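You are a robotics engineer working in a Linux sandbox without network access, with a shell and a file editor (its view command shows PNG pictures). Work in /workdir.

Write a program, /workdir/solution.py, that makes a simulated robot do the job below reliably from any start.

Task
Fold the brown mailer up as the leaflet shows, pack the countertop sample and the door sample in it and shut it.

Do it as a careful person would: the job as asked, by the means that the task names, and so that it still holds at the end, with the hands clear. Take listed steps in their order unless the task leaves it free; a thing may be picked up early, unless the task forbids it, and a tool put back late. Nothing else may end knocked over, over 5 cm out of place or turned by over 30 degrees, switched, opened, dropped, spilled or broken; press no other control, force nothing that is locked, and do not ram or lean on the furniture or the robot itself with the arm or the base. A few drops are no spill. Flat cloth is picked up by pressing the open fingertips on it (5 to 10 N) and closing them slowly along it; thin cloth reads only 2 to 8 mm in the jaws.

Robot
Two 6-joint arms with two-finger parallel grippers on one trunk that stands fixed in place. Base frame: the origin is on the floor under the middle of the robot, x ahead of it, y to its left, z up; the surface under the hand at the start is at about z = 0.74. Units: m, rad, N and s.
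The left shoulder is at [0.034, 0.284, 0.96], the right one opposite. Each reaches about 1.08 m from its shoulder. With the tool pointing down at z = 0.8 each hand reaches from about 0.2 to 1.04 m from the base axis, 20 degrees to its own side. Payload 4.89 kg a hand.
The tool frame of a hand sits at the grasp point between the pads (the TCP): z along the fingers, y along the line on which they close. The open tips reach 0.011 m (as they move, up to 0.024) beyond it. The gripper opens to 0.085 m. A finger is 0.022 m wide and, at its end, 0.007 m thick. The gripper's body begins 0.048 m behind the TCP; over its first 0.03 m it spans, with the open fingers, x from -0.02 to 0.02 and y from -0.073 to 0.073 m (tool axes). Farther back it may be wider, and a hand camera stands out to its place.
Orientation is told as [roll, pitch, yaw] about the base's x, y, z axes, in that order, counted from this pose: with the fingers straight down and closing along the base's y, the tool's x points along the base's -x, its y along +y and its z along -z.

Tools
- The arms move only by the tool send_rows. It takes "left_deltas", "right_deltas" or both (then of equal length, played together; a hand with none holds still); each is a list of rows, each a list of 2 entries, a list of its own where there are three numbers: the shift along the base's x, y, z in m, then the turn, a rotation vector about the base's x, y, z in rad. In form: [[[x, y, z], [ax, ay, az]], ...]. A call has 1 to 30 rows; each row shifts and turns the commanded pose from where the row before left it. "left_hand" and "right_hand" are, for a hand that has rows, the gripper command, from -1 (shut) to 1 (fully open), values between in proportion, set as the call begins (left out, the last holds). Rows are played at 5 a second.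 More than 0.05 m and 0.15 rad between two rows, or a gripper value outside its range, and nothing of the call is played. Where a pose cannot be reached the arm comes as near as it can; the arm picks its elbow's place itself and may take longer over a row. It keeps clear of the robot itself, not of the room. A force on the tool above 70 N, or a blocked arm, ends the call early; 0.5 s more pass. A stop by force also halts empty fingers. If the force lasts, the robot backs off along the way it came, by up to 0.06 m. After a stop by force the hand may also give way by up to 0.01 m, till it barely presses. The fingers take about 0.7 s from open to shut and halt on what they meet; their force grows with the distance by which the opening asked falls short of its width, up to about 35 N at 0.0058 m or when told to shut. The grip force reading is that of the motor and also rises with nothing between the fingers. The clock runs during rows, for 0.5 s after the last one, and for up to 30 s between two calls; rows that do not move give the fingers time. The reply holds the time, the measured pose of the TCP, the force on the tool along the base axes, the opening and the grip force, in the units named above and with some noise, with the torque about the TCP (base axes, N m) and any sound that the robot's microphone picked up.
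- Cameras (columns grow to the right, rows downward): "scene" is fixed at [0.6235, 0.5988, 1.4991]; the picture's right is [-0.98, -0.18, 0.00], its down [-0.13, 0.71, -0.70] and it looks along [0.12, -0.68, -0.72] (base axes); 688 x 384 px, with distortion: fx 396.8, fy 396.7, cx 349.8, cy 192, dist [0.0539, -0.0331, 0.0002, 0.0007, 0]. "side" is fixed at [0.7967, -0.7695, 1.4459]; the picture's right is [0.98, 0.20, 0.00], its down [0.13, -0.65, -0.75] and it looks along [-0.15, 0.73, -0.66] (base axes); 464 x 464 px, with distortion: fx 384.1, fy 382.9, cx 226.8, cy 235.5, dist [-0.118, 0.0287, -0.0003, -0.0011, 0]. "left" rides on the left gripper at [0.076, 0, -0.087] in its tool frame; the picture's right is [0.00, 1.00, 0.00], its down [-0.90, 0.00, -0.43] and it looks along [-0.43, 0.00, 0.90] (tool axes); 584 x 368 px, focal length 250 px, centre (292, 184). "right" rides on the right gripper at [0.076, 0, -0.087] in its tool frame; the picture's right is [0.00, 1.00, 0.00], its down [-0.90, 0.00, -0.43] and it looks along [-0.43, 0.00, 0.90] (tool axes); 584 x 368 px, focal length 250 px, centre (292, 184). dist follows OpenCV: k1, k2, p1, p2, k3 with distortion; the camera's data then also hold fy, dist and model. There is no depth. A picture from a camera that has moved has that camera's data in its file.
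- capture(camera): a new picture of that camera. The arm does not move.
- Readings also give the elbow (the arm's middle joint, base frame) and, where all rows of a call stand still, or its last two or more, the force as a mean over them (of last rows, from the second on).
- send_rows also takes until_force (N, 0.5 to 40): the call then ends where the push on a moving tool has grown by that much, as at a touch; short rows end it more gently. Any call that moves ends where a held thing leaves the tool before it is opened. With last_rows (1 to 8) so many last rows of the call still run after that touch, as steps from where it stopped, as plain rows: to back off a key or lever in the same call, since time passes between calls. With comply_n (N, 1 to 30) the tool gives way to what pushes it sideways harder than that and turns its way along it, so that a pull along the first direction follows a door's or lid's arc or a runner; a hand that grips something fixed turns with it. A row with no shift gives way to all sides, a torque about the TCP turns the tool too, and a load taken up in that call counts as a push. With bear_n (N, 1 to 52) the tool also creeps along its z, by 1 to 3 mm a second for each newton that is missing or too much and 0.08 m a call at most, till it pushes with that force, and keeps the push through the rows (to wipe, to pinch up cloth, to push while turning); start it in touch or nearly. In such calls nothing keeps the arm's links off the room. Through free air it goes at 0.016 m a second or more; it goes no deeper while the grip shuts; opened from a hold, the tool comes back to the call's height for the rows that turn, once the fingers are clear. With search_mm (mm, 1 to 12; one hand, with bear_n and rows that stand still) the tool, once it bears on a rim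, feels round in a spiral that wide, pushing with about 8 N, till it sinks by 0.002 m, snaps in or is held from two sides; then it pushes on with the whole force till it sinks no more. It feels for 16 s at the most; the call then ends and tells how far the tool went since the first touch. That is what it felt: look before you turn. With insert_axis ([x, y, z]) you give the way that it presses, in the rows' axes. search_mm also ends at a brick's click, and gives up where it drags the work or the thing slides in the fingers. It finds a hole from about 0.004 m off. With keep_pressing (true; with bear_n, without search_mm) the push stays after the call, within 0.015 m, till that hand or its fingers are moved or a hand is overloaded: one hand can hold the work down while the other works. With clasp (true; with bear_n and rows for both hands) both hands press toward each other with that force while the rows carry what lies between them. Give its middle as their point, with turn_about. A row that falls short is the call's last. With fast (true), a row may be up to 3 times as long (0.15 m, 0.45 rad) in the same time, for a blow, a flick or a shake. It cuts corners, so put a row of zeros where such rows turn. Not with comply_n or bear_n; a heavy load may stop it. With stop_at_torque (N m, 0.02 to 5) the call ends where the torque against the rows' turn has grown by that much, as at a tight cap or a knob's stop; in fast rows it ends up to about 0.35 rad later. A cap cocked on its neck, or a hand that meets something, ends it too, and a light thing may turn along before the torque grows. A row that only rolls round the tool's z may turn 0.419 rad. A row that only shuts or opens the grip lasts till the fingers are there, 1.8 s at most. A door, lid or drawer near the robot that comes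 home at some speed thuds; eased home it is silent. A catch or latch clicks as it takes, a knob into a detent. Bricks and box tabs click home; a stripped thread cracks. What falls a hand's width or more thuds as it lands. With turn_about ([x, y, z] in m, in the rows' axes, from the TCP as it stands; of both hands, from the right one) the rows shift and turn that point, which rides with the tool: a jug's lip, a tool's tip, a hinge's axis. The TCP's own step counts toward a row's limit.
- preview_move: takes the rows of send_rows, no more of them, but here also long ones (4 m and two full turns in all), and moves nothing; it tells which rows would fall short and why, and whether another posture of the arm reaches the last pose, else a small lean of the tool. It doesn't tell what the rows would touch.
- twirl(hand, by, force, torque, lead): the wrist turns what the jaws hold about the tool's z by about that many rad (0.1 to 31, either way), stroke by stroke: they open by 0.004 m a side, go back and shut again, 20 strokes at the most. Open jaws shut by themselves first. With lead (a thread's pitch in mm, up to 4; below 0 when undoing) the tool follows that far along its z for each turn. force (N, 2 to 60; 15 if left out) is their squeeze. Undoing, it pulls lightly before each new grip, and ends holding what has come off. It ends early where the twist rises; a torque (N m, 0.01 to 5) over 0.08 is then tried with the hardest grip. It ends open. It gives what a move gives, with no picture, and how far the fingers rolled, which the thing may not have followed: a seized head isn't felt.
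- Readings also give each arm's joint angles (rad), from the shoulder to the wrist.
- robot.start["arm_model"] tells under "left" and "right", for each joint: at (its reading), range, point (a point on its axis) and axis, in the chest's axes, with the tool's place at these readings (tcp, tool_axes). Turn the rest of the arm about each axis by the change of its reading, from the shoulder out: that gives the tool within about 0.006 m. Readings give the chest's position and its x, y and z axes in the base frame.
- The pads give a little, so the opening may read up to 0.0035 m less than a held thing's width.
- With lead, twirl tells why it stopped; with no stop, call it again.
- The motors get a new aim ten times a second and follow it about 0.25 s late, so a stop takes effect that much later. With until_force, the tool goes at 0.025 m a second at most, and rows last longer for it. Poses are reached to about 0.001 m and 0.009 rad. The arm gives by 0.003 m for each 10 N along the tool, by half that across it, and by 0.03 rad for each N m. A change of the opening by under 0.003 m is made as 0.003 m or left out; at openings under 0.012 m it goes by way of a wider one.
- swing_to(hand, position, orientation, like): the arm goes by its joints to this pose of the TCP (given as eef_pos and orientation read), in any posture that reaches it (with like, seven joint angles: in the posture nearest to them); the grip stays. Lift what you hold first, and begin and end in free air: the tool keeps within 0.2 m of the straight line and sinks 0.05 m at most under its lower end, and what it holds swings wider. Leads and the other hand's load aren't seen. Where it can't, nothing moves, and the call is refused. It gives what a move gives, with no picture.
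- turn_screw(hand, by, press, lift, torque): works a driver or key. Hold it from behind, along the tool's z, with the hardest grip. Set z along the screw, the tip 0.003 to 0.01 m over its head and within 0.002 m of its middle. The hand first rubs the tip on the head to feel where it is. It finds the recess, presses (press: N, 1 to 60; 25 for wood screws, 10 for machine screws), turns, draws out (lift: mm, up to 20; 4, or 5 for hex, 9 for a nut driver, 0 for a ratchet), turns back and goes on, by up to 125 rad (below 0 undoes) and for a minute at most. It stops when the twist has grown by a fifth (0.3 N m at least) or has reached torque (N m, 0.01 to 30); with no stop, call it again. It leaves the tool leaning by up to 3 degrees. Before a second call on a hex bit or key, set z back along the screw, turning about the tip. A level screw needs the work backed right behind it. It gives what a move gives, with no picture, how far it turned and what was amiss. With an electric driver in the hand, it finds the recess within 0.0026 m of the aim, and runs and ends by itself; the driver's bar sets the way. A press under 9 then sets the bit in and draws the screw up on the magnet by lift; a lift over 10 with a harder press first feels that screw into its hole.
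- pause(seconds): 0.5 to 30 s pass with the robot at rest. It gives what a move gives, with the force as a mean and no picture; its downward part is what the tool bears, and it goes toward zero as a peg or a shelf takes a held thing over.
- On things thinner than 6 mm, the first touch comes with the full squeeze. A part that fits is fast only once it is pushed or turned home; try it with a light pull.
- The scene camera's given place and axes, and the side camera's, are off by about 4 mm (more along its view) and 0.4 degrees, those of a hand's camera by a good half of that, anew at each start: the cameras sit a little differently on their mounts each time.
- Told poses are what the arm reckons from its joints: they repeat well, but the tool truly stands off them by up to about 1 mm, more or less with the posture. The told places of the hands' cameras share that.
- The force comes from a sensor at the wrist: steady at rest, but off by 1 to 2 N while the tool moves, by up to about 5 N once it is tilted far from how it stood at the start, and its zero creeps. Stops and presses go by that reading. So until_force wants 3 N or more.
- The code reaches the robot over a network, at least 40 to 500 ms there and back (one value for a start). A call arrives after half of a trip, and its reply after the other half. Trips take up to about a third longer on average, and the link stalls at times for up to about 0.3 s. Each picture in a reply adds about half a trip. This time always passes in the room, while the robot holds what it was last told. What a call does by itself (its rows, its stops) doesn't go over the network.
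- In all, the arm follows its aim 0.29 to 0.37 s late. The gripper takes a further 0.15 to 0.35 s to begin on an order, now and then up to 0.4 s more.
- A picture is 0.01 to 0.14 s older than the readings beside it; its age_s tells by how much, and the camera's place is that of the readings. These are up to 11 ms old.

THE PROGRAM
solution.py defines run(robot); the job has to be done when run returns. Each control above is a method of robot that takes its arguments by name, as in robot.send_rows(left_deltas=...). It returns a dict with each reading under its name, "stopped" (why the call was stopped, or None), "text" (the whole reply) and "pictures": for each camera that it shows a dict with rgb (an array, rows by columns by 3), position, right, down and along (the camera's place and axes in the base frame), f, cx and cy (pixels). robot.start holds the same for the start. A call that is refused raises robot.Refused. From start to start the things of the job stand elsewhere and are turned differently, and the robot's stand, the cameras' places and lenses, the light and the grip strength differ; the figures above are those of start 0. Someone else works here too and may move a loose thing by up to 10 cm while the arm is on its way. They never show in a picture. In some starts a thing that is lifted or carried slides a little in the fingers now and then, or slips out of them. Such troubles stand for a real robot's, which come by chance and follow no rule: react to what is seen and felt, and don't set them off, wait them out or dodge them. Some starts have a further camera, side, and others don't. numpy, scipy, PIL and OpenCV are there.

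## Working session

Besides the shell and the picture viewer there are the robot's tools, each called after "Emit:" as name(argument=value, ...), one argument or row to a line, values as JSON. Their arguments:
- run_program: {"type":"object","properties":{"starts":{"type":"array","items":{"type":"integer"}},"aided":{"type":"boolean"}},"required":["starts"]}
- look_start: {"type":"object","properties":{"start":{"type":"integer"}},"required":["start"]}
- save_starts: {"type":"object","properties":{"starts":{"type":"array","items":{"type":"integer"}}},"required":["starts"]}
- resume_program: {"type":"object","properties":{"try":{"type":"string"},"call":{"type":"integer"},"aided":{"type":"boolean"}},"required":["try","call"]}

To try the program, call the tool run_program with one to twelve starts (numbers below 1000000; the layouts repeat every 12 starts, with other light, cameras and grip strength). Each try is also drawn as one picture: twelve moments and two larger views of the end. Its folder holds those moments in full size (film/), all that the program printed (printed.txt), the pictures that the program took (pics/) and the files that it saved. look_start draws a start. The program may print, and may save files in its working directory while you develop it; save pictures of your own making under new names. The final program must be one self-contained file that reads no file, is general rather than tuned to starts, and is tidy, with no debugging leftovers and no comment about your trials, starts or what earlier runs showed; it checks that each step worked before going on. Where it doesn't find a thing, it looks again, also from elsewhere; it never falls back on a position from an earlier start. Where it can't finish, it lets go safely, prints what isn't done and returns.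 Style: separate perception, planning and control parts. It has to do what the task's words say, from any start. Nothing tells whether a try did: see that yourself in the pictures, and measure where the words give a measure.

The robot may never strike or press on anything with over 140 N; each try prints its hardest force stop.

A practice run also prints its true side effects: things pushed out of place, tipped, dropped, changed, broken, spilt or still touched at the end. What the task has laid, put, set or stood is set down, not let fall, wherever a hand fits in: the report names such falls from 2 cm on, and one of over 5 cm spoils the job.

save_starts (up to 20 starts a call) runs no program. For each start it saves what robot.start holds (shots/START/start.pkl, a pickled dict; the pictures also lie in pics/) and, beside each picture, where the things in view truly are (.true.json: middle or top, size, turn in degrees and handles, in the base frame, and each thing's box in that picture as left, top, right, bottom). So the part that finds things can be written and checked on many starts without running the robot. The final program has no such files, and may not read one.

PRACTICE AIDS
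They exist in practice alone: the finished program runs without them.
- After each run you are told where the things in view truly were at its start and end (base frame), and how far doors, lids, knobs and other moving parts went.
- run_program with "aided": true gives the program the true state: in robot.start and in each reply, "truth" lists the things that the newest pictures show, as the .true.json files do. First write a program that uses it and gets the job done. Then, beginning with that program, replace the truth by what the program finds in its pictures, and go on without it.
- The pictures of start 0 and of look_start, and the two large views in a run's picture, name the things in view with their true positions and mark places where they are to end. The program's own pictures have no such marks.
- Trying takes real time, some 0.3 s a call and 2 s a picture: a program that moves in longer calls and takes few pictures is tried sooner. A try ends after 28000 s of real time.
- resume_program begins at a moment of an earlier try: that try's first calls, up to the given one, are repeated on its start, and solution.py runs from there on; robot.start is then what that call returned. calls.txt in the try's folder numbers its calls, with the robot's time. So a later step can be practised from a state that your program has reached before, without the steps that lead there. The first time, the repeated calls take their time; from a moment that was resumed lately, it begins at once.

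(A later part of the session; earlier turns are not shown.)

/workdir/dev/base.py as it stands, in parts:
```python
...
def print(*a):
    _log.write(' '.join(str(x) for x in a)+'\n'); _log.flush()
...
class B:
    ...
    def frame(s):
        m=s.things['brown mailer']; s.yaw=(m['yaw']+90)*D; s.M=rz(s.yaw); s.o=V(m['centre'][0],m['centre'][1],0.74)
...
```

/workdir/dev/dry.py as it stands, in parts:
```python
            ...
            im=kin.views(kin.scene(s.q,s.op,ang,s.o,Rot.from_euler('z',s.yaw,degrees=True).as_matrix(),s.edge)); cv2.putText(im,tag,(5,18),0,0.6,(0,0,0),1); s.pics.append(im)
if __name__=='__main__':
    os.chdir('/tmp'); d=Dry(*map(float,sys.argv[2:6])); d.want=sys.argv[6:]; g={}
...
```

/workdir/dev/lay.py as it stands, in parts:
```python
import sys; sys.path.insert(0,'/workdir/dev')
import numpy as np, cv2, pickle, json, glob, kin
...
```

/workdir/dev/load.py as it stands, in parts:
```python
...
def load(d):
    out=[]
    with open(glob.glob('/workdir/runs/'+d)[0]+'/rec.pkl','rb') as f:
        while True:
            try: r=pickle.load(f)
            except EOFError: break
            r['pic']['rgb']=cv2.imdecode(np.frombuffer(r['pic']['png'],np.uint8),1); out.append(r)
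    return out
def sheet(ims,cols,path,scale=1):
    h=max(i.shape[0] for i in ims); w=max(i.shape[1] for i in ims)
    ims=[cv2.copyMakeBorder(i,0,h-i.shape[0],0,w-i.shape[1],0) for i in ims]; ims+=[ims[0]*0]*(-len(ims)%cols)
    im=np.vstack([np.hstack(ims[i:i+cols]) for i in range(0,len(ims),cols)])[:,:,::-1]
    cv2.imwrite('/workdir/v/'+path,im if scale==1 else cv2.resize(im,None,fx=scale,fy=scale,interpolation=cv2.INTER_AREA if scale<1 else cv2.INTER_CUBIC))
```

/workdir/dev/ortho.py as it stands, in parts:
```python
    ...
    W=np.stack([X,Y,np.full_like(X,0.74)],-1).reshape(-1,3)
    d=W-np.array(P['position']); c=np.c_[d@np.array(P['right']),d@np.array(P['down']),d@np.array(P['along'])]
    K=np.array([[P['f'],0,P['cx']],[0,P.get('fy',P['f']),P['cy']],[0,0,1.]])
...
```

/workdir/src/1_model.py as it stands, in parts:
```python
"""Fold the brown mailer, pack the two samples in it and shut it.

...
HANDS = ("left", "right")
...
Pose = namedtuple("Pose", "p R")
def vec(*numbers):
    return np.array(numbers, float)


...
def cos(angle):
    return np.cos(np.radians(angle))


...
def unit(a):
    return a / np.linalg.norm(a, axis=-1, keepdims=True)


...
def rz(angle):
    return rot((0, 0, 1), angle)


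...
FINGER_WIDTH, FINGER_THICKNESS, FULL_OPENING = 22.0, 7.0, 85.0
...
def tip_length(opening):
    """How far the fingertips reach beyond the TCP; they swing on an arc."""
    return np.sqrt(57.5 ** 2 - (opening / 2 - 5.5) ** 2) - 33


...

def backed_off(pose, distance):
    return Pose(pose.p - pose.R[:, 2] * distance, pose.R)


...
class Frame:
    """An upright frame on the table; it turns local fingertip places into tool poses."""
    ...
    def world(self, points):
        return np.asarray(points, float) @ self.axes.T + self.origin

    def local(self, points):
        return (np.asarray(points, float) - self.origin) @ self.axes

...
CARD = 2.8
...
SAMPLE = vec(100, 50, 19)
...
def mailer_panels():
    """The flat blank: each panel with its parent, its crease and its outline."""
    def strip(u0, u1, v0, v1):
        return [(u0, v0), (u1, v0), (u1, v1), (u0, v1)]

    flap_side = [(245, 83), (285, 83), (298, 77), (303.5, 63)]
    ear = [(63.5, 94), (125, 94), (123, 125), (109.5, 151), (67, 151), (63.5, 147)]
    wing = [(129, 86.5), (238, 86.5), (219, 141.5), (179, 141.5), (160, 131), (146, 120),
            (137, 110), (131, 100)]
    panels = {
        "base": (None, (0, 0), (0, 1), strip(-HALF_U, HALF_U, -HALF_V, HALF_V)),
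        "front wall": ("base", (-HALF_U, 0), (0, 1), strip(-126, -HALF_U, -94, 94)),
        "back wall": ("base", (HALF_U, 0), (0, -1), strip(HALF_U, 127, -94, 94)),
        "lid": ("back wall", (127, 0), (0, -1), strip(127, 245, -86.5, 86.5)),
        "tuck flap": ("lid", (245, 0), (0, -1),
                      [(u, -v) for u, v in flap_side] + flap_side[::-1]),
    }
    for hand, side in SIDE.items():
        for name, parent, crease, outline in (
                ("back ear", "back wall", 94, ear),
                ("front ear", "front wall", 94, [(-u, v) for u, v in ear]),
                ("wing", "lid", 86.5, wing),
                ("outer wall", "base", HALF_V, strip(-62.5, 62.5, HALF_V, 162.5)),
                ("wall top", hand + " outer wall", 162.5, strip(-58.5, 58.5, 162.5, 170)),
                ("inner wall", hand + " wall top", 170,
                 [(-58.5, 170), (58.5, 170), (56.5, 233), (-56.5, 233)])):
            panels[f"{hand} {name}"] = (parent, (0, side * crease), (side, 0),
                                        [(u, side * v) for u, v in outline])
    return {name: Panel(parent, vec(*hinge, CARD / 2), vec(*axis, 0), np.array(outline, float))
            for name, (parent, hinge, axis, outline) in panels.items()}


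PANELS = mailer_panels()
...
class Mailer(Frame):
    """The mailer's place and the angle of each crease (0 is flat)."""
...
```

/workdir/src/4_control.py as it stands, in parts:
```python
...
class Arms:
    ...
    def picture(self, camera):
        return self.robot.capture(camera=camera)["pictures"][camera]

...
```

View /workdir/v/a.png

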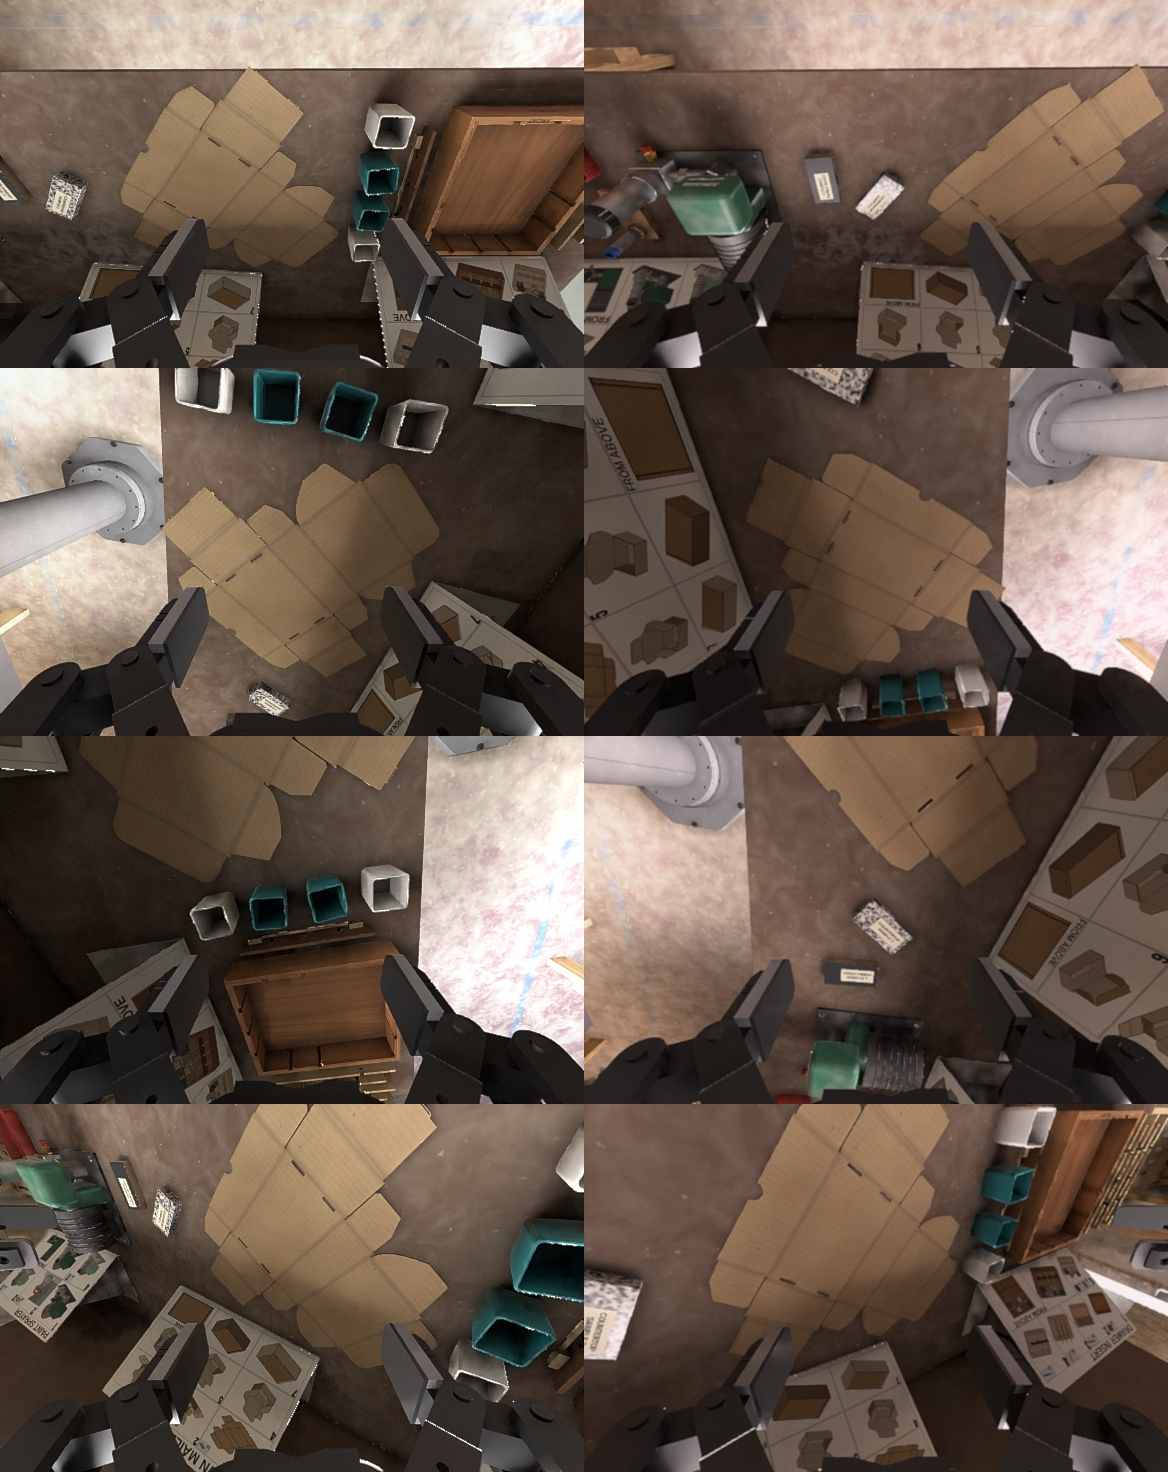

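```bash
cd /workdir; cat > src/2_see.py <<'EOF'
# ======================================================================================
# Perception
# ======================================================================================

Table = namedtuple("Table", "frame free")
Fit = namedtuple("Fit", "values support")
CELL = 4.0


class View:
    """One picture, its camera and the colour cues drawn from it."""

    def __init__(self, picture, mount, tool=None, opening=FULL_OPENING):
        self.rgb = np.asarray(picture["rgb"], np.float32)
        self.told = Pose(vec(*picture["position"]) * 1000,
                         np.array([picture["right"], picture["down"], picture["along"]]).T)
        self.focal = vec(picture["f"], picture.get("fy", picture["f"]))
        self.centre = vec(picture["cx"], picture["cy"]) - 0.5
        self.radial = picture.get("dist", (0, 0))[:2]
        self.mount = mount
        red, green, blue = np.log(cv2.GaussianBlur(self.rgb, (0, 0), 1.0) + 6).transpose(2, 0, 1)
        self.chroma = np.dstack([red - green, green - blue])
        self.brightness = (red + green + blue) / 3
        self.usable = np.ones(self.rgb.shape[:2], np.float32)
        if tool is not None:
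            for part in gripper_parts(opening):
                hull = cv2.convexHull(self.project(part @ tool.R.T + tool.p).astype(np.int32))
                cv2.fillConvexPoly(self.usable, hull, 0)
            self.usable = cv2.erode(self.usable, np.ones((15, 15), np.uint8))

    def camera(self):
        """The told camera pose, corrected by how the camera sits on its mount."""
        tilt = Rotation.from_rotvec(self.mount[3:], degrees=True).as_matrix()
        return Pose(self.told.p + self.told.R @ self.mount[:3], self.told.R @ tilt)

    def project(self, points):
        place, axes = self.camera()
        seen = (points - place) @ axes
        flat = seen[..., :2] / np.maximum(seen[..., 2:], 1)
        r2 = np.minimum((flat ** 2).sum(-1, keepdims=True), 2)
        return flat * (1 + self.radial[0] * r2 + self.radial[1] * r2 ** 2) * self.focal + self.centre

    @staticmethod
    def read(image, pixels):
        """Image values at a two-dimensional array of pixel places; zero outside."""
        return cv2.remap(image, np.clip(pixels, -9, 9999).astype(np.float32), None, cv2.INTER_LINEAR)

    def from_above(self, image, grid):
        """An image laid onto a grid of points, and where that is valid."""
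        pixels = self.project(grid)
        return self.read(image, pixels), self.read(self.usable, pixels) > 0.99


def table_grid(frame, z=0.0, u=(-300, 700), v=(-900, 900), cell=CELL):
    us, vs = np.meshgrid(np.arange(*u, cell), np.arange(*v, cell), indexing="ij")
    return frame.world(np.dstack([us, vs, np.full_like(us, z)]))


def stamp(shape, polygons, origin, cell=CELL):
    """Mask of (u, v) polygons on a grid whose first cell lies at origin."""
    mask = np.zeros(shape, np.uint8)
    for polygon in polygons:
        corners = (np.asarray(polygon)[:, :2] - origin)[:, ::-1] / cell
        cv2.fillPoly(mask, [np.round(corners * 16).astype(np.int32)], 1, shift=4)
    return mask > 0


def best_match(evidence, polygons, turns, rim, cell=CELL):
    """Where polygons best cover high evidence with low evidence round them: score, cell, turn."""
    half = int((max(np.linalg.norm(p, axis=1).max() for p in polygons) + rim) / cell) + 1
    best = (-np.inf, None, None)
    for turn in turns:
        inside = stamp((2 * half + 1,) * 2, [p @ rz(turn)[:2, :2].T for p in polygons],
                       -half * cell, cell)
        ring = ~inside & (ndimage.distance_transform_edt(~inside) * cell <= rim)
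        kernel = (inside / inside.sum() - ring / ring.sum()).astype(np.float32)
        scores = cv2.filter2D(evidence.astype(np.float32), -1, kernel, borderType=cv2.BORDER_CONSTANT)
        if scores.max() > best[0]:
            best = (float(scores.max()), np.unravel_index(scores.argmax(), scores.shape), turn)
    return best


class Plates:
    """Flat convex plates of one thickness, with points along their rims."""

    def __init__(self, outlines, thickness, spacing):
        self.thickness, self.sides = thickness, []
        owners, points, outward = [], [], []
        for k, outline in enumerate(outlines):
            runs = np.roll(outline, -1, 0) - outline
            normals = unit(runs[:, ::-1] * (1, -1))
            normals *= np.sign(((outline - outline.mean(0)) * normals).sum(1, keepdims=True))
            self.sides.append((normals, (outline * normals).sum(1)))
            for corner, run, normal in zip(outline, runs, normals):
                count = int(np.linalg.norm(run) / spacing)
                for share in np.arange(1, count) / max(count, 1):
                    owners.append(k)
                    points.append([*(corner + run * share), thickness / 2])
                    outward.append([*normal, 0])
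        self.owners, self.points, self.outward = map(np.array, (owners, points, outward))

    def placed(self, placements):
        """Rim points, their outward directions and their plates' normals in the room."""
        R = np.array([R for R, _ in placements])[self.owners]
        t = np.array([t for _, t in placements])[self.owners]
        return (np.einsum("nij,nj->ni", R, self.points) + t,
                np.einsum("nij,nj->ni", R, self.outward), R[:, :, 2])

    def distances(self, placements, eye, rays):
        """How far each ray from the eye runs till it meets each plate; inf for a miss."""
        lengths = np.full((len(placements), len(rays)), np.inf)
        for k, ((R, t), (normals, offsets)) in enumerate(zip(placements, self.sides)):
            start, along = (eye - t) @ R, rays @ R
            length = (self.thickness / 2 - start[2]) / (along[:, 2] + 1e-9)
            met = start[:2] + along[:, :2] * length[:, None]
            hit = (length > 0) & (met @ normals.T <= offsets + 0.7).all(1)
            lengths[k, hit] = length[hit]
        return lengths

    def gaps(self, placements, points):
        """Rough distance from each point to the nearest plate."""
        gaps = []
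        for (R, t), (normals, offsets) in zip(placements, self.sides):
            flat = (points - t) @ R
            beyond = (flat[:, :2] @ normals.T - offsets).max(1)
            above = np.abs(flat[:, 2] - self.thickness / 2) - self.thickness / 2
            gaps.append(np.hypot(np.maximum(beyond, 0), np.maximum(above, 0)))
        return np.min(gaps, 0)


MAILER_PLATES = Plates([panel.outline for panel in PANELS.values()], CARD, 6)
SAMPLE_OUTLINE = np.array([(-1, -1), (1, -1), (1, 1), (-1, 1)]) * SAMPLE[:2] / 2
SAMPLE_PLATES = Plates([SAMPLE_OUTLINE], SAMPLE[2], 3)
Rims = namedtuple("Rims", "index face pixels normals outer")


def visible_rims(view, plates, placements):
    """The rim points that the view should show, and which of them border the background."""
    points, outward, normals = plates.placed(placements)
    eye = view.camera().p
    rays, ranges = unit(points - eye), np.linalg.norm(points - eye, axis=1)
    away = unit(np.cross(rays, np.cross(outward, normals)))
    away *= np.sign((away * outward).sum(1, keepdims=True) + 1e-9)
    face = np.sign((away * normals).sum(1)) * plates.thickness / 2
    edge = points + normals * face[:, None]
    own = np.arange(len(placements))[:, None] == plates.owners
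    before = np.where(own, np.inf, plates.distances(placements, eye, unit(edge - away * 2 - eye)))
    beside = np.where(own, np.inf, plates.distances(placements, eye, unit(edge + away * 4 - eye)))
    behind, neighbour = beside.min(0), beside.argmin(0)
    slant = np.abs((np.array([R[:, 2] for R, _ in placements])[neighbour] * normals).sum(1))
    seamless = (slant > cos(35)) & (behind < ranges + 25)
    shown = (before.min(0) > ranges - 6) & (behind > ranges - 6) & ~seamless
    pixels = view.project(edge)
    tangents = unit(view.project(edge + np.cross(outward, normals)) - pixels + 1e-9)
    across = tangents[:, ::-1] * (1, -1)
    across *= np.sign((across * (view.project(edge + away) - pixels)).sum(1, keepdims=True))
    index = np.flatnonzero(shown & (view.read(view.usable, pixels[None])[0] > 0.99))
    return Rims(index, face[index], pixels[index], across[index], np.isinf(behind[index]))


def edge_strength(view, rims, offsets, hue):
    """How much of an edge lies at each offset along the rims' normals.

    Toward the background the colour must also change as hue says: it weighs the two chroma
    channels such that the thing's own side is the higher one.
    """
    lines = rims.pixels[:, None] + rims.normals[:, None] * offsets[:, None]
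    tangents = rims.normals[:, None, ::-1] * (1, -1)

    def step(image, gap):
        ahead, behind = (np.mean([view.read(image, lines + rims.normals[:, None] * way * gap + tangents * k)
                                  for k in (-1.5, 0, 1.5)], 0) for way in (1, -1))
        return behind - ahead, (behind + ahead) / 2

    change, level = step(view.rgb, 0.8)
    contrast = np.linalg.norm(change, axis=2) / (np.linalg.norm(level, axis=2).mean(1, keepdims=True) + 20)
    tint = np.clip(step(view.chroma, 2.0)[0] @ hue / 0.15, 0, 1.5)
    strength = np.sqrt(contrast / 0.15) * np.where(rims.outer[:, None], tint, 0.8)
    return strength * (view.read(view.usable, lines) > 0.99)


def find_edges(view, rims, reach, hue):
    """For each rim point the offset of the likeliest edge within reach, and a weight for it."""
    offsets = np.arange(-reach, reach + 0.1, 0.5)
    strength = edge_strength(view, rims, offsets, hue)
    best = (strength * (1 - 0.35 * (offsets / reach) ** 2))[:, 1:-1].argmax(1) + 1
    before, peak, after = (strength[np.arange(len(best)), best + k] for k in (-1, 0, 1))
    shift = np.clip((after - before) / (2 * np.maximum(2 * peak - before - after, 1e-6)), -1, 1)
    return offsets[best] + 0.5 * shift, np.clip((peak - 0.3) / 0.5, 0, 1)


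def fit_plates(views, plates, arrange, start, spread, hue, reaches):
    """Tune values till the plates placed by arrange(values) lie on the pictures' edges.

    spread tells how far each value is expected to lie from start.  The support is, for each
    plate, the count of rim points with an edge on them and the count of those in view.
    """
    values = vec(*start)
    for reach in reaches:
        placements = arrange(values)
        rims = [(view, visible_rims(view, plates, placements)) for view in views]
        rims = [(view, rim) for view, rim in rims if len(rim.index)]
        if not rims:
            return Fit(values, np.zeros((len(placements), 2)))
        found, weights = np.hstack([find_edges(view, rim, reach, hue) for view, rim in rims])

        def misses(trial):
            points, _, normals = plates.placed(arrange(trial))
            return np.hstack([((view.project(points[rim.index] + normals[rim.index] * rim.face[:, None])
                                - rim.pixels) * rim.normals).sum(1) for view, rim in rims]) - found

        miss = misses(values)
        slopes = np.array([misses(values + nudge) - miss for nudge in np.diag(spread) / 100]).T * 100
        change = np.zeros(len(values))
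        for scale in (reach / 2, reach / 3, reach / 4, reach / 4):
            trust = weights / (1 + ((miss + slopes @ change) / scale) ** 2) ** 2 / 6
            change = -np.linalg.solve(slopes.T * trust @ slopes + np.eye(len(values)),
                                      slopes.T * trust @ miss + (values - start) / spread)
        values = values + change * spread
    on_edge = (weights > 0.3) & (np.abs(misses(values)) < 1.5)
    owners = np.hstack([plates.owners[rim.index] for _, rim in rims])
    return Fit(values, np.c_[np.bincount(owners, on_edge, len(placements)),
                             np.bincount(owners, minlength=len(placements))])


def share_supported(fit):
    return fit.support[:, 0].sum() / max(fit.support[:, 1].sum(), 40)


CARD_HUE = vec(-0.3, 1.0)


def mean_from_above(views, images, grid):
    laid = [view.from_above(image, grid) for view, image in zip(views, images)]
    count = sum(valid for _, valid in laid)
    return sum(image * valid for image, valid in laid) / np.maximum(count, 1), count > 0


def spot_blank(views, table_z):
    """The flat blank, searched for over the whole table; None if it isn't in the pictures."""
    grid = table_grid(Frame((600, 0, table_z), 0), cell=6)
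    cues = []
    for view in views:
        cue = (view.chroma @ CARD_HUE).astype(np.float32)
        laid, valid = view.from_above(cue, grid)
        cues.append(np.clip(cue - np.median(laid[valid]), -0.1, 0.25))
    evidence, _ = mean_from_above(views, cues, grid)
    outlines = [panel.outline for panel in PANELS.values()]
    _, cell, yaw = best_match(evidence, outlines, range(-180, 180, 5), 24, cell=6)
    return refine_mailer(views, Mailer(grid[cell], yaw), (), 15)


def refine_mailer(views, guess, loose, doubt=6.0):
    """Fit the mailer's place and the loose creases near a guess; gives the mailer and the fit."""
    def mailer(values):
        return Mailer((*values[:2], guess.origin[2]), values[2],
                      {**guess.folds, **dict(zip(loose, values[3:]))})

    fit = fit_plates(views, MAILER_PLATES, lambda values: list(mailer(values).placements().values()),
                     vec(*guess.origin[:2], guess.yaw, *[guess.folds[name] for name in loose]),
                     vec(doubt, doubt, doubt / 2, *[loose[name] for name in loose]),
                     CARD_HUE, (12, 8, 5, 3, 3))
    return mailer(fit.values), fit


def calibrate(views, mounts, blank):
    """Find how the hand cameras sit, and the table's height, from views of the flat blank."""
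    def arrange(values):
        mounts["left"][:], mounts["right"][:] = values[4:10], values[10:]
        return list(Mailer(values[:3], values[3]).placements().values())

    fit = fit_plates(views, MAILER_PLATES, arrange, vec(*blank.origin, blank.yaw, *[0] * 12),
                     vec(10, 10, 3, 3, *[2.5, 2.5, 2.5, 0.3, 0.3, 0.3] * 2), CARD_HUE, (8, 5, 3, 3, 3))
    arrange(fit.values)
    return Mailer(fit.values[:3], fit.values[3]), fit


EOF
cat > /tmp/ins.py <<'EOF'
s=open('/workdir/src/1_model.py').read()
s=s.replace('''def backed_off(''','''def block(x, y, z):
    return np.array(list(itertools.product(x, y, z)), float)


def gripper_parts(opening):
    """Corners of the fingers, their links and the palm, in tool axes."""
    y, tip = opening / 2, tip_length(opening)
    half = [np.vstack([block((-11, 11), (y, y + 7), (tip,)), block((-11, 11), (y, y + 13), (tip - 12, tip - 38))]),
            np.vstack([block((-19, 19), (y + 1, y + 31), (tip - 39, tip - 57)), block((-19, 19), (7, 62), (-80,))])]
    return half + [part * (1, -1, 1) for part in half] + [block((-20, 20), (-30, 30), (-80, -48))]


def backed_off(''',1)
open('/workdir/src/1_model.py','w').write(s)
EOF
python3 /tmp/ins.py
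cat > dev/t1.py <<'EOF'
import sys,time; sys.path.insert(0,'/workdir/dev'); from load import *
exec(open('/workdir/src/1_model.py').read()+open('/workdir/src/2_see.py').read())
np.set_printoptions(precision=2,suppress=True,linewidth=200)
def overlay(v,plates,pl,S=1):
    im=v.rgb.astype(np.uint8).copy(); im[v.usable<1]//=3; im=cv2.resize(im,None,fx=S,fy=S,interpolation=cv2.INTER_CUBIC); r=visible_rims(v,plates,pl)
    for p,o in zip(r.pixels,r.outer): cv2.circle(im,tuple(np.round(((p+0.5)*S-0.5)*16).astype(int)),8*min(S,2),(0,255,0) if o else (0,160,255),-1,cv2.LINE_AA,4)
    return im
def truth_pose(T):
    A=[];B=[]
    for n,p in PANELS.items():
        k='brown mailer'+('' if n=='base' else ' '+n.replace('wing','lid wing'))
        if k in T and 'pivot' in T[k] and n.endswith(('outer wall','wall top','inner wall','front wall','back wall')) : A.append(p.hinge[:2]); B.append(vec(*T[k]['pivot'][:2])*1000)
    A.append((0,0)); B.append(vec(*T['brown mailer']['centre'][:2])*1000); A=np.array(A);B=np.array(B); a=A-A.mean(0); b=B-B.mean(0)
    y=np.degrees(np.arctan2((a[:,0]*b[:,1]-a[:,1]*b[:,0]).sum(),(a*b).sum())); return vec(*(B.mean(0)-rz(y)[:2,:2]@A.mean(0)),y)
if __name__=='__main__':
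  for s in (0,1,2,3,7,10):
    R=load('036_start%d'%s); T={}; [T.update(r['truth']) for r in R]; mounts={h:np.zeros(6) for h in HANDS}
    vs=[View(r['pic'],mounts[r['tag'].split()[1]],Pose(*r['pose'])) for r in R[:8]]
    t0=time.time(); b,f=spot_blank(vs[:2],740); t1=time.time(); tp=truth_pose(T); e=lambda b:vec(*b.origin[:2],b.yaw)-tp
    print(s,'spot',e(b),'%.2f'%share_supported(f),'%.2fs'%(t1-t0),end=' '); b,f=calibrate(vs,mounts,b)
    print('cal',e(b),'z %.2f'%b.origin[2],'%.2f'%share_supported(f),'%.2fs'%(time.time()-t1),mounts['left'],mounts['right'])
    print('    each',*[e(refine_mailer([v],b,())[0])[:2] for v in vs])
    if s==3: sheet([overlay(v,MAILER_PLATES,list(b.placements().values())) for v in vs[:4]],2,'a.png')
EOF
python3 dev/t1.py
```

```text
0 spot [-2.34  0.03 -0.01] 0.58 0.22s cal [0.18 0.38 0.18] z 741.33 0.95 0.15s [ 0.35  1.66 -1.26 -0.1   0.06 -0.15] [-0.72 -1.65  1.92  0.09 -0.11 -0.25]
    each [-0.02  0.55] [0.36 0.65] [0.14 0.27] [ 0.69 -0.25] [-0.14  1.54] [ 0.57 -0.15] [-0.02  0.14] [0.13 0.37]
1 spot [ 1.34 -0.82 -0.18] 0.79 0.22s cal [-1.11  0.69 -0.05] z 741.18 0.91 0.15s [-0.42 -1.14  0.92  0.   -0.04 -0.16] [ 0.3  -0.99  0.11  0.07  0.23  0.03]
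    each [-0.99  0.57] [-1.13  0.28] [-1.43  1.68] [-1.72  0.1 ] [-0.92  1.55] [-1.87 -0.51] [-0.67  1.29] [-1.26  0.68]
2 spot [-0.45  2.88  0.  ] 0.90 0.22s cal [-0.54  0.82 -0.05] z 741.29 0.94 0.15s [-1.39  1.15  0.85  0.1  -0.19 -0.03] [-0.56  0.19  0.14  0.12  0.02  0.13]
    each [-0.84  0.75] [-0.42  0.08] [-0.08  0.91] [-0.89  1.29] [-0.53  1.05] [-0.74  0.07] [-0.28  0.04] [-1.03  1.79]
3 spot [-2.52  1.57  0.01] 0.84 0.22s cal [-0.45 -0.03  0.07] z 742.43 0.95 0.15s [-0.54  0.96  1.35 -0.14 -0.11 -0.08] [-1.47  0.4   0.48 -0.11 -0.12  0.28]
    each [-1.   0.1] [-0.46  0.37] [0.09 0.02] [-0.83  0.24] [-0.34  0.25] [-0.49 -0.16] [-0.09 -0.33] [-0.7   0.08]
7 spot [ 1.51 -2.35 -0.13] 0.83 0.22s cal [-0.13 -1.2  -0.  ] z 741.61 0.95 0.15s [ 0.04 -1.52  0.22 -0.01  0.02 -0.09] [-0.36  0.36 -1.87 -0.03  0.27  0.  ]
    each [-0.53 -0.71] [-0.19 -1.9 ] [-0.4  -0.19] [-0.15 -2.12] [-0.31  0.77] [ 0.12 -1.99] [ 0.47 -1.35] [ 0.11 -1.18]
10 spot [ 156.98  633.22 -204.5 ] 0.29 0.22s cal [ 155.65  634.99 -204.31] z 739.53 0.23 0.12s [-0.06  0.35 -0.17 -0.06  0.02  0.05] [-0.06 -0.07 -0.09  0.02  0.01 -0.01]
    each [154.84 635.06] [155.65 634.99] [155.65 634.99] [155.65 634.99] [154.65 634.82] [155.65 634.99] [155.65 634.99] [155.63 635.8 ]
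```

View /workdir/v/a.png

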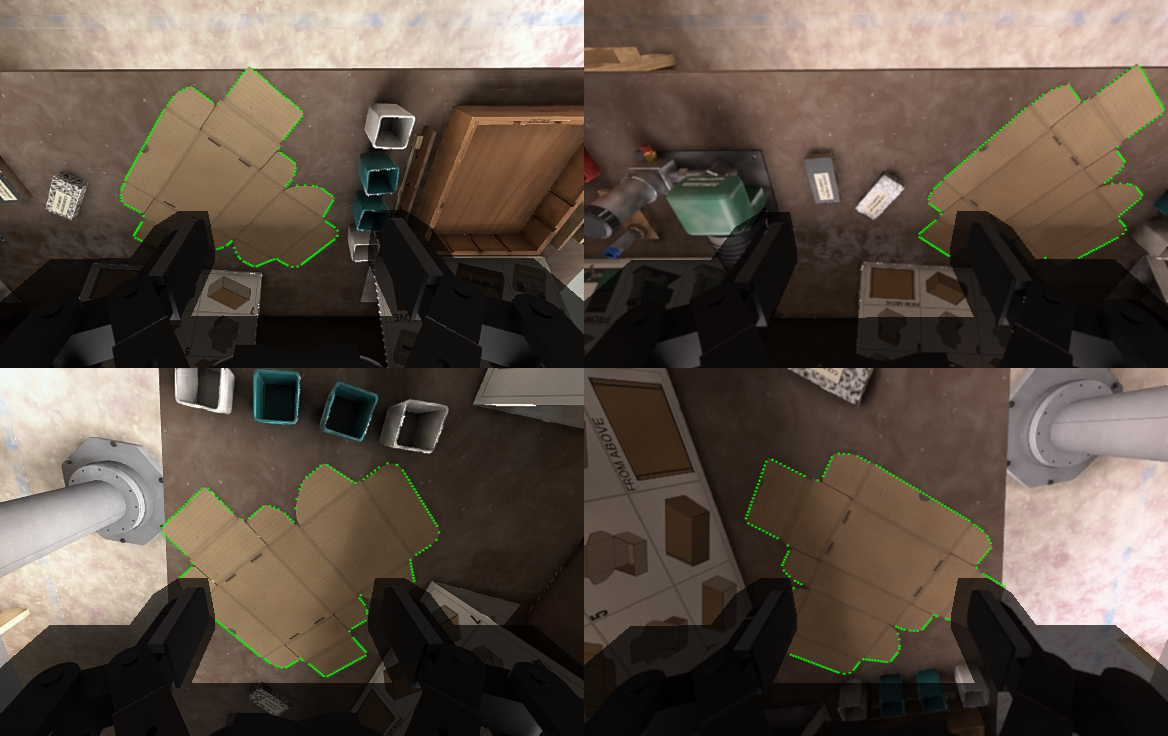

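```bash
cd /workdir; cat > /tmp/ins.py <<'EOF'
s=open('/workdir/src/2_see.py').read()
a=s.index('def best_match('); b=s.index('class Plates')
s=s[:a]+'''def best_matches(evidence, polygons, turns, rim, cell, count):
    """Cells and turns at which polygons cover high evidence with low evidence round them."""
    half = int((max(np.linalg.norm(p, axis=1).max() for p in polygons) + rim) / cell) + 1
    scores = []
    for turn in turns:
        inside = stamp((2 * half + 1,) * 2, [p @ rz(turn)[:2, :2].T for p in polygons],
                       -half * cell, cell)
        ring = ~inside & (ndimage.distance_transform_edt(~inside) * cell <= rim)
        kernel = (inside / inside.sum() - ring / ring.sum()).astype(np.float32)
        scores.append(cv2.filter2D(evidence.astype(np.float32), -1, kernel, borderType=cv2.BORDER_CONSTANT))
    top, turn = np.max(scores, 0), np.argmax(scores, 0)
    peaks = np.argwhere(top == ndimage.maximum_filter(top, half // 2))
    peaks = sorted(map(tuple, peaks), key=lambda peak: -top[peak])[:count]
    return [(peak, turns[turn[peak]]) for peak in peaks]


'''+s[b:]
s=s.replace('''    _, cell, yaw = best_match(evidence, outlines, range(-180, 180, 5), 24, cell=6)
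    return refine_mailer(views, Mailer(grid[cell], yaw), (), 15)
''','''    fits = [refine_mailer(views, Mailer(grid[cell], yaw), {}, 15)
            for cell, yaw in best_matches(evidence, outlines, range(-180, 180, 5), 24, 6, 6)]
    return max(fits, key=lambda found: found[1].support[:, 0].sum())
''').replace('CARD_HUE = vec(-0.3, 1.0)','CARD_HUE = vec(-0.5, 1.0)')
open('/workdir/src/2_see.py','w').write(s)
s=open('/workdir/src/1_model.py').read()
a=s.index('    half = [np.vstack'); b=s.index('def backed_off')
s=s[:a]+'''    finger = np.vstack([block((-11, 11), (y, y + 7), (tip,)),
                        block((-11, 11), (y, y + 13), (tip - 12, tip - 38))])
    knuckle = block((-14, 14), (y + 1, y + 31), (tip - 39, tip - 57))
    link = np.vstack([block((-19, 19), (y + 2, y + 14), (tip - 44,)), block((-19, 19), (7, 20), (-80,))])
    half = [finger, knuckle, link]
    return half + [part * (1, -1, 1) for part in half] + [block((-15, 15), (-25, 25), (-80, -50))]


'''+s[b:]
open('/workdir/src/1_model.py','w').write(s)
EOF
python3 /tmp/ins.py; python3 dev/t1.py | grep -v each; cat > dev/t2.py <<'EOF'
exec(open('/workdir/dev/t1.py').read().split("if __name__")[0])
acc=[]
for s in (0,1,2,3,7,10):
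    R=load('036_start%d'%s); mounts={h:np.zeros(6) for h in HANDS}
    vs=[View(r['pic'],mounts[r['tag'].split()[1]],Pose(*r['pose'])) for r in R[:8]]
    b,f=spot_blank(vs[:2],740)
    def arrange(values):
        mounts["left"][:], mounts["right"][:] = values[4:10], values[10:]
        return list(Mailer(values[:3], values[3]).placements().values())
    fit=fit_plates(vs,MAILER_PLATES,arrange,vec(*b.origin,b.yaw,*[0]*12),vec(10,10,0.01,3,*[2.5,2.5,2.5,.3,.3,.3]*2),CARD_HUE,(8,5,3,3,3)); pl=arrange(fit.values)
    P,O,N=MAILER_PLATES.placed(pl); o=[]
    for v in vs:
        r=visible_rims(v,MAILER_PLATES,pl); d,w=find_edges(v,r,3,CARD_HUE); k=((v.project(P[r.index]+O[r.index])-v.project(P[r.index]))*r.normals).sum(1); g=(w>0.5)&(k>0.4)
        acc+=list(zip(r.index[g],(d/k)[g],d[g])); o.append(np.median(d[g]))
    print(s,np.array(o),mounts['left'][:3],mounts['right'][:3])
acc=np.array(acc); names=list(PANELS); M=MAILER_PLATES; out={}
for i,mm,px in acc:
    i=int(i); out.setdefault((names[M.owners[i]].replace('right','left'),tuple((M.outward[i,:2]*(1,-1 if 'right' in names[M.owners[i]] else 1)).round(2)+0)),[]).append(mm)
print('; '.join('%s (%.1f,%.1f) %.1f'%(k[0],*k[1],np.median(v)) for k,v in out.items() if len(v)>15))
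EOF
python3 dev/t2.py
```

```text
0 spot [-2.36  0.03 -0.  ] 0.57 0.43s cal [0.17 0.37 0.18] z 741.34 0.94 0.15s [ 0.37  1.66 -1.27 -0.1   0.06 -0.15] [-0.72 -1.66  1.91  0.09 -0.11 -0.25]
1 spot [ 1.34 -0.78 -0.19] 0.80 0.42s cal [-1.08  0.71 -0.06] z 741.14 0.88 0.16s [-0.38 -1.13  0.89  0.01 -0.05 -0.15] [ 0.27 -0.98  0.15  0.07  0.23  0.03]
2 spot [-0.47  2.86  0.01] 0.92 0.41s cal [-0.54  0.8  -0.05] z 741.27 0.95 0.15s [-1.41  1.12  0.88  0.1  -0.19 -0.04] [-0.55  0.28  0.11  0.13  0.01  0.14]
3 spot [-2.46  1.67  0.05] 0.86 0.40s cal [-0.45 -0.02  0.07] z 742.45 0.95 0.15s [-0.54  0.97  1.32 -0.14 -0.11 -0.08] [-1.55  0.33  0.48 -0.12 -0.11  0.29]
7 spot [ 1.43 -2.38 -0.13] 0.84 0.40s cal [-0.15 -1.19  0.  ] z 741.60 0.95 0.16s [ 0.02 -1.55  0.2  -0.01  0.02 -0.09] [-0.34  0.4  -1.89 -0.03  0.27 -0.01]
10 spot [-0.21  1.79 -0.05] 0.86 0.40s cal [-0.28  0.51 -0.1 ] z 741.32 0.94 0.16s [ 0.25  0.68 -0.77 -0.06 -0.11  0.02] [ 1.29 -1.54  0.77  0.04 -0.04  0.1 ]
0 [ 0.04 -0.1  -0.04  0.17  0.15  0.06 -0.15 -0.06] [ 0.57  1.47 -0.31] [-0.69 -2.14  2.66]
1 [0.01 0.04 0.29 0.22 0.05 0.28 0.07 0.09] [-0.31 -1.32  1.74] [ 0.2  -1.13  0.84]
2 [ 0.07 -0.    0.01  0.15 -0.01  0.07 -0.16 -0.12] [-1.45  0.78  1.77] [-0.46  0.03  0.66]
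3 [ 0.05 -0.09 -0.08  0.2   0.1  -0.09 -0.09  0.  ] [-0.23  0.56  3.26] [-1.92 -0.29  1.61]
7 [ 0.07  0.14  0.19  0.13  0.41  0.12 -0.05 -0.19] [-0.14 -2.12  1.33] [-0.28 -0.42 -0.98]
10 [ 0.13 -0.1   0.3   0.15  0.38  0.55 -0.16 -0.14] [0.34 0.41 0.07] [ 0.98 -1.77  1.55]
front wall (-1.0,0.0) 0.3; tuck flap (0.4,0.9) -0.5; left back ear (1.0,0.1) -0.9; left back ear (0.9,0.5) -0.2; left back ear (0.0,1.0) 1.0; left front ear (-1.0,0.1) -0.6; left front ear (-0.9,0.5) -0.1; left front ear (0.0,1.0) 0.9; left wing (0.9,0.3) 1.0; left wing (0.0,1.0) 0.9; left wing (-0.5,0.9) 0.1; left wing (-0.6,0.8) -0.6; left wing (-0.7,0.7) -0.9; left outer wall (-1.0,0.0) 0.4; left inner wall (1.0,0.0) -0.4; left inner wall (0.0,1.0) 0.3; left inner wall (-1.0,0.0) -0.4; tuck flap (0.0,1.0) -0.9; left outer wall (1.0,0.0) 0.3; tuck flap (1.0,0.0) 0.3; tuck flap (0.0,-1.0) -0.9
```

```bash
cd /workdir; cat > /tmp/ins.py <<'EOF'
s=open('/workdir/src/1_model.py').read()
s=s.replace("[(245, 83), (285, 83), (298, 77), (303.5, 63)]","[(245, 82), (285, 82), (298, 76.5), (303.8, 63)]")
s=s.replace("[(63.5, 94), (125, 94), (123, 125), (109.5, 151), (67, 151), (63.5, 147)]","[(63.5, 94), (124.2, 94), (122.3, 125), (109, 152), (67, 152), (63.5, 148)]")
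s=s.replace("""[(129, 86.5), (238, 86.5), (219, 141.5), (179, 141.5), (160, 131), (146, 120),
            (137, 110), (131, 100)]""","""[(129.5, 86.5), (239, 86.5), (219.7, 142.4), (180, 142.4), (160, 131), (146.5, 119.5),
            (137.7, 109.4), (131.7, 99.6)]""")
open('/workdir/src/1_model.py','w').write(s)
s=open('/workdir/src/2_see.py').read()
a=s.index('def calibrate(')
s=s[:a]+'''def calibrate(views, mounts, blank):
    """Find how the hand cameras sit on their mounts from views of the flat blank."""
    def arrange(values):
        mounts["left"][:], mounts["right"][:] = values[3:9], values[9:]
        return list(Mailer((*values[:2], blank.origin[2]), values[2]).placements().values())

    fit = fit_plates(views, MAILER_PLATES, arrange, vec(*blank.origin[:2], blank.yaw, *[0] * 12),
                     vec(10, 10, 3, *[2.5, 2.5, 2.5, 0.3, 0.3, 0.3] * 2), CARD_HUE, (8, 5, 3, 3, 3))
    arrange(fit.values)
    return Mailer((*fit.values[:2], blank.origin[2]), fit.values[2]), fit


def find_table_edge(views, blank):
    """A frame on the table's front edge, u pointing into the table."""
    best = (0, None)
    for yaw in np.arange(-12, 12.1, 0.5):
        frame = Frame((0, blank.origin[1], blank.origin[2]), yaw)
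        grid = table_grid(frame, u=(300, blank.origin[0] + 40), v=(-450, 450), cell=2)[:, ::6]
        steps, counts = 0, 0
        for view in views:
            laid, valid = view.from_above(view.brightness, np.ascontiguousarray(grid))
            valid = valid[2:] & valid[:-2]
            steps = steps + (np.minimum(np.abs(laid[2:] - laid[:-2]), 0.3) * valid).sum(1)
            counts = counts + valid.sum(1)
        line = ndimage.uniform_filter1d(steps / np.maximum(counts, 40), 3)
        if line.max() > best[0]:
            best = (line.max(), Frame(frame.world((302 + 2 * line.argmax(), 0, 0)), yaw))
    return best[1] if best[0] > 0.08 else None


def footprint(frame, polygons, margin=0):
    """Cells of the frame's table grid within a margin of polygons in the room."""
    grid = table_grid(frame)
    covered = stamp(grid.shape[:2], [frame.local(polygon) for polygon in polygons],
                    frame.local(grid[0, 0])[:2])
    return ndimage.distance_transform_edt(~covered) * CELL <= margin


def outlines_of(mailer):
    return [np.c_[panel.outline, np.zeros(len(panel.outline))] @ R.T + t
            for panel, (R, t) in zip(PANELS.values(), mailer.placements().values())]


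def outline_of(sample):
    return sample.world(np.c_[SAMPLE_OUTLINE, np.zeros(4)])


def table_colours(views, frame, blank):
    """The chroma of the bare table in each view, taken from round the blank."""
    grid = table_grid(frame)
    ring = (footprint(frame, outlines_of(blank), 60) & ~footprint(frame, outlines_of(blank), 12)
            & (frame.local(grid)[..., 0] > 10))
    laid = [view.from_above(view.chroma, grid) for view in views]
    overall = np.median(np.vstack([chroma[valid & ring] for chroma, valid in laid]), 0)
    return [np.median(chroma[valid & ring], 0) if (valid & ring).sum() > 200 else overall
            for chroma, valid in laid]


def bare_table(views, frame, blank):
    """Cells that at least one view shows as plain, table-coloured surface."""
    grid = table_grid(frame)
    bare = np.zeros(grid.shape[:2], bool)
    for view, colour in zip(views, table_colours(views, frame, blank)):
        smooth = cv2.GaussianBlur(view.brightness, (0, 0), 1)
        busy = np.hypot(*np.gradient(smooth)) > 0.05
        odd = np.linalg.norm(cv2.GaussianBlur(view.chroma, (0, 0), 1) - colour, axis=2) > 0.12
        laid, valid = view.from_above((busy | odd).astype(np.float32), grid)
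        bare |= ndimage.binary_opening(valid & (laid < 0.5), np.ones((5, 5)))
    return bare & (frame.local(grid)[..., 0] > 0)


'''
open('/workdir/src/2_see.py','w').write(s)
EOF
python3 /tmp/ins.py; cat > dev/t3.py <<'EOF'
exec(open('/workdir/dev/t1.py').read().split("if __name__")[0])
ims=[]
for s in (0,1,2,3,7,10):
    R=load('036_start%d'%s); T={}; [T.update(r['truth']) for r in R]; mounts={h:np.zeros(6) for h in HANDS}
    vs=[View(r['pic'],mounts[r['tag'].split()[1]],Pose(*r['pose'])) for r in R[:8]]
    b,f=spot_blank(vs[:2],740); b,f=calibrate(vs,mounts,b); t0=time.time(); e=find_table_edge(vs[2:6],b); t1=time.time()
    bare=bare_table(vs,e,b); print(s,vec(*b.origin[:2],b.yaw)-truth_pose(T),e.origin,e.yaw,'%.2f %.2f'%(t1-t0,time.time()-t1))
    g=table_grid(e); im=np.dstack([mean_from_above(vs[:2],[v.rgb[...,c].copy() for v in vs[:2]],g)[0] for c in range(3)]); im[...,1]+=60*bare
    ims.append(np.clip(im,0,255).astype(np.uint8)[::-1,::-1][:190])
sheet(ims,2,'a.png',1.5)
EOF
python3 dev/t3.py
```

```text
0 [0.16 0.38 0.17] [522.    28.27 740.  ] 0.0 0.23 0.16
1 [-0.66  0.9  -0.06] [570.   235.75 740.  ] 0.0 0.26 0.16
2 [-0.56  0.73 -0.07] [520.   124.17 740.  ] 0.0 0.22 0.15
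3 [-0.42 -0.26  0.03] [522.    86.08 740.  ] 0.0 0.26 0.16
7 [-0.33 -1.02 -0.05] [522.   279.98 740.  ] 0.0 0.23 0.14
10 [-0.2   0.37 -0.08] [519.98  60.94 740.  ] -0.5 0.19 0.14
```

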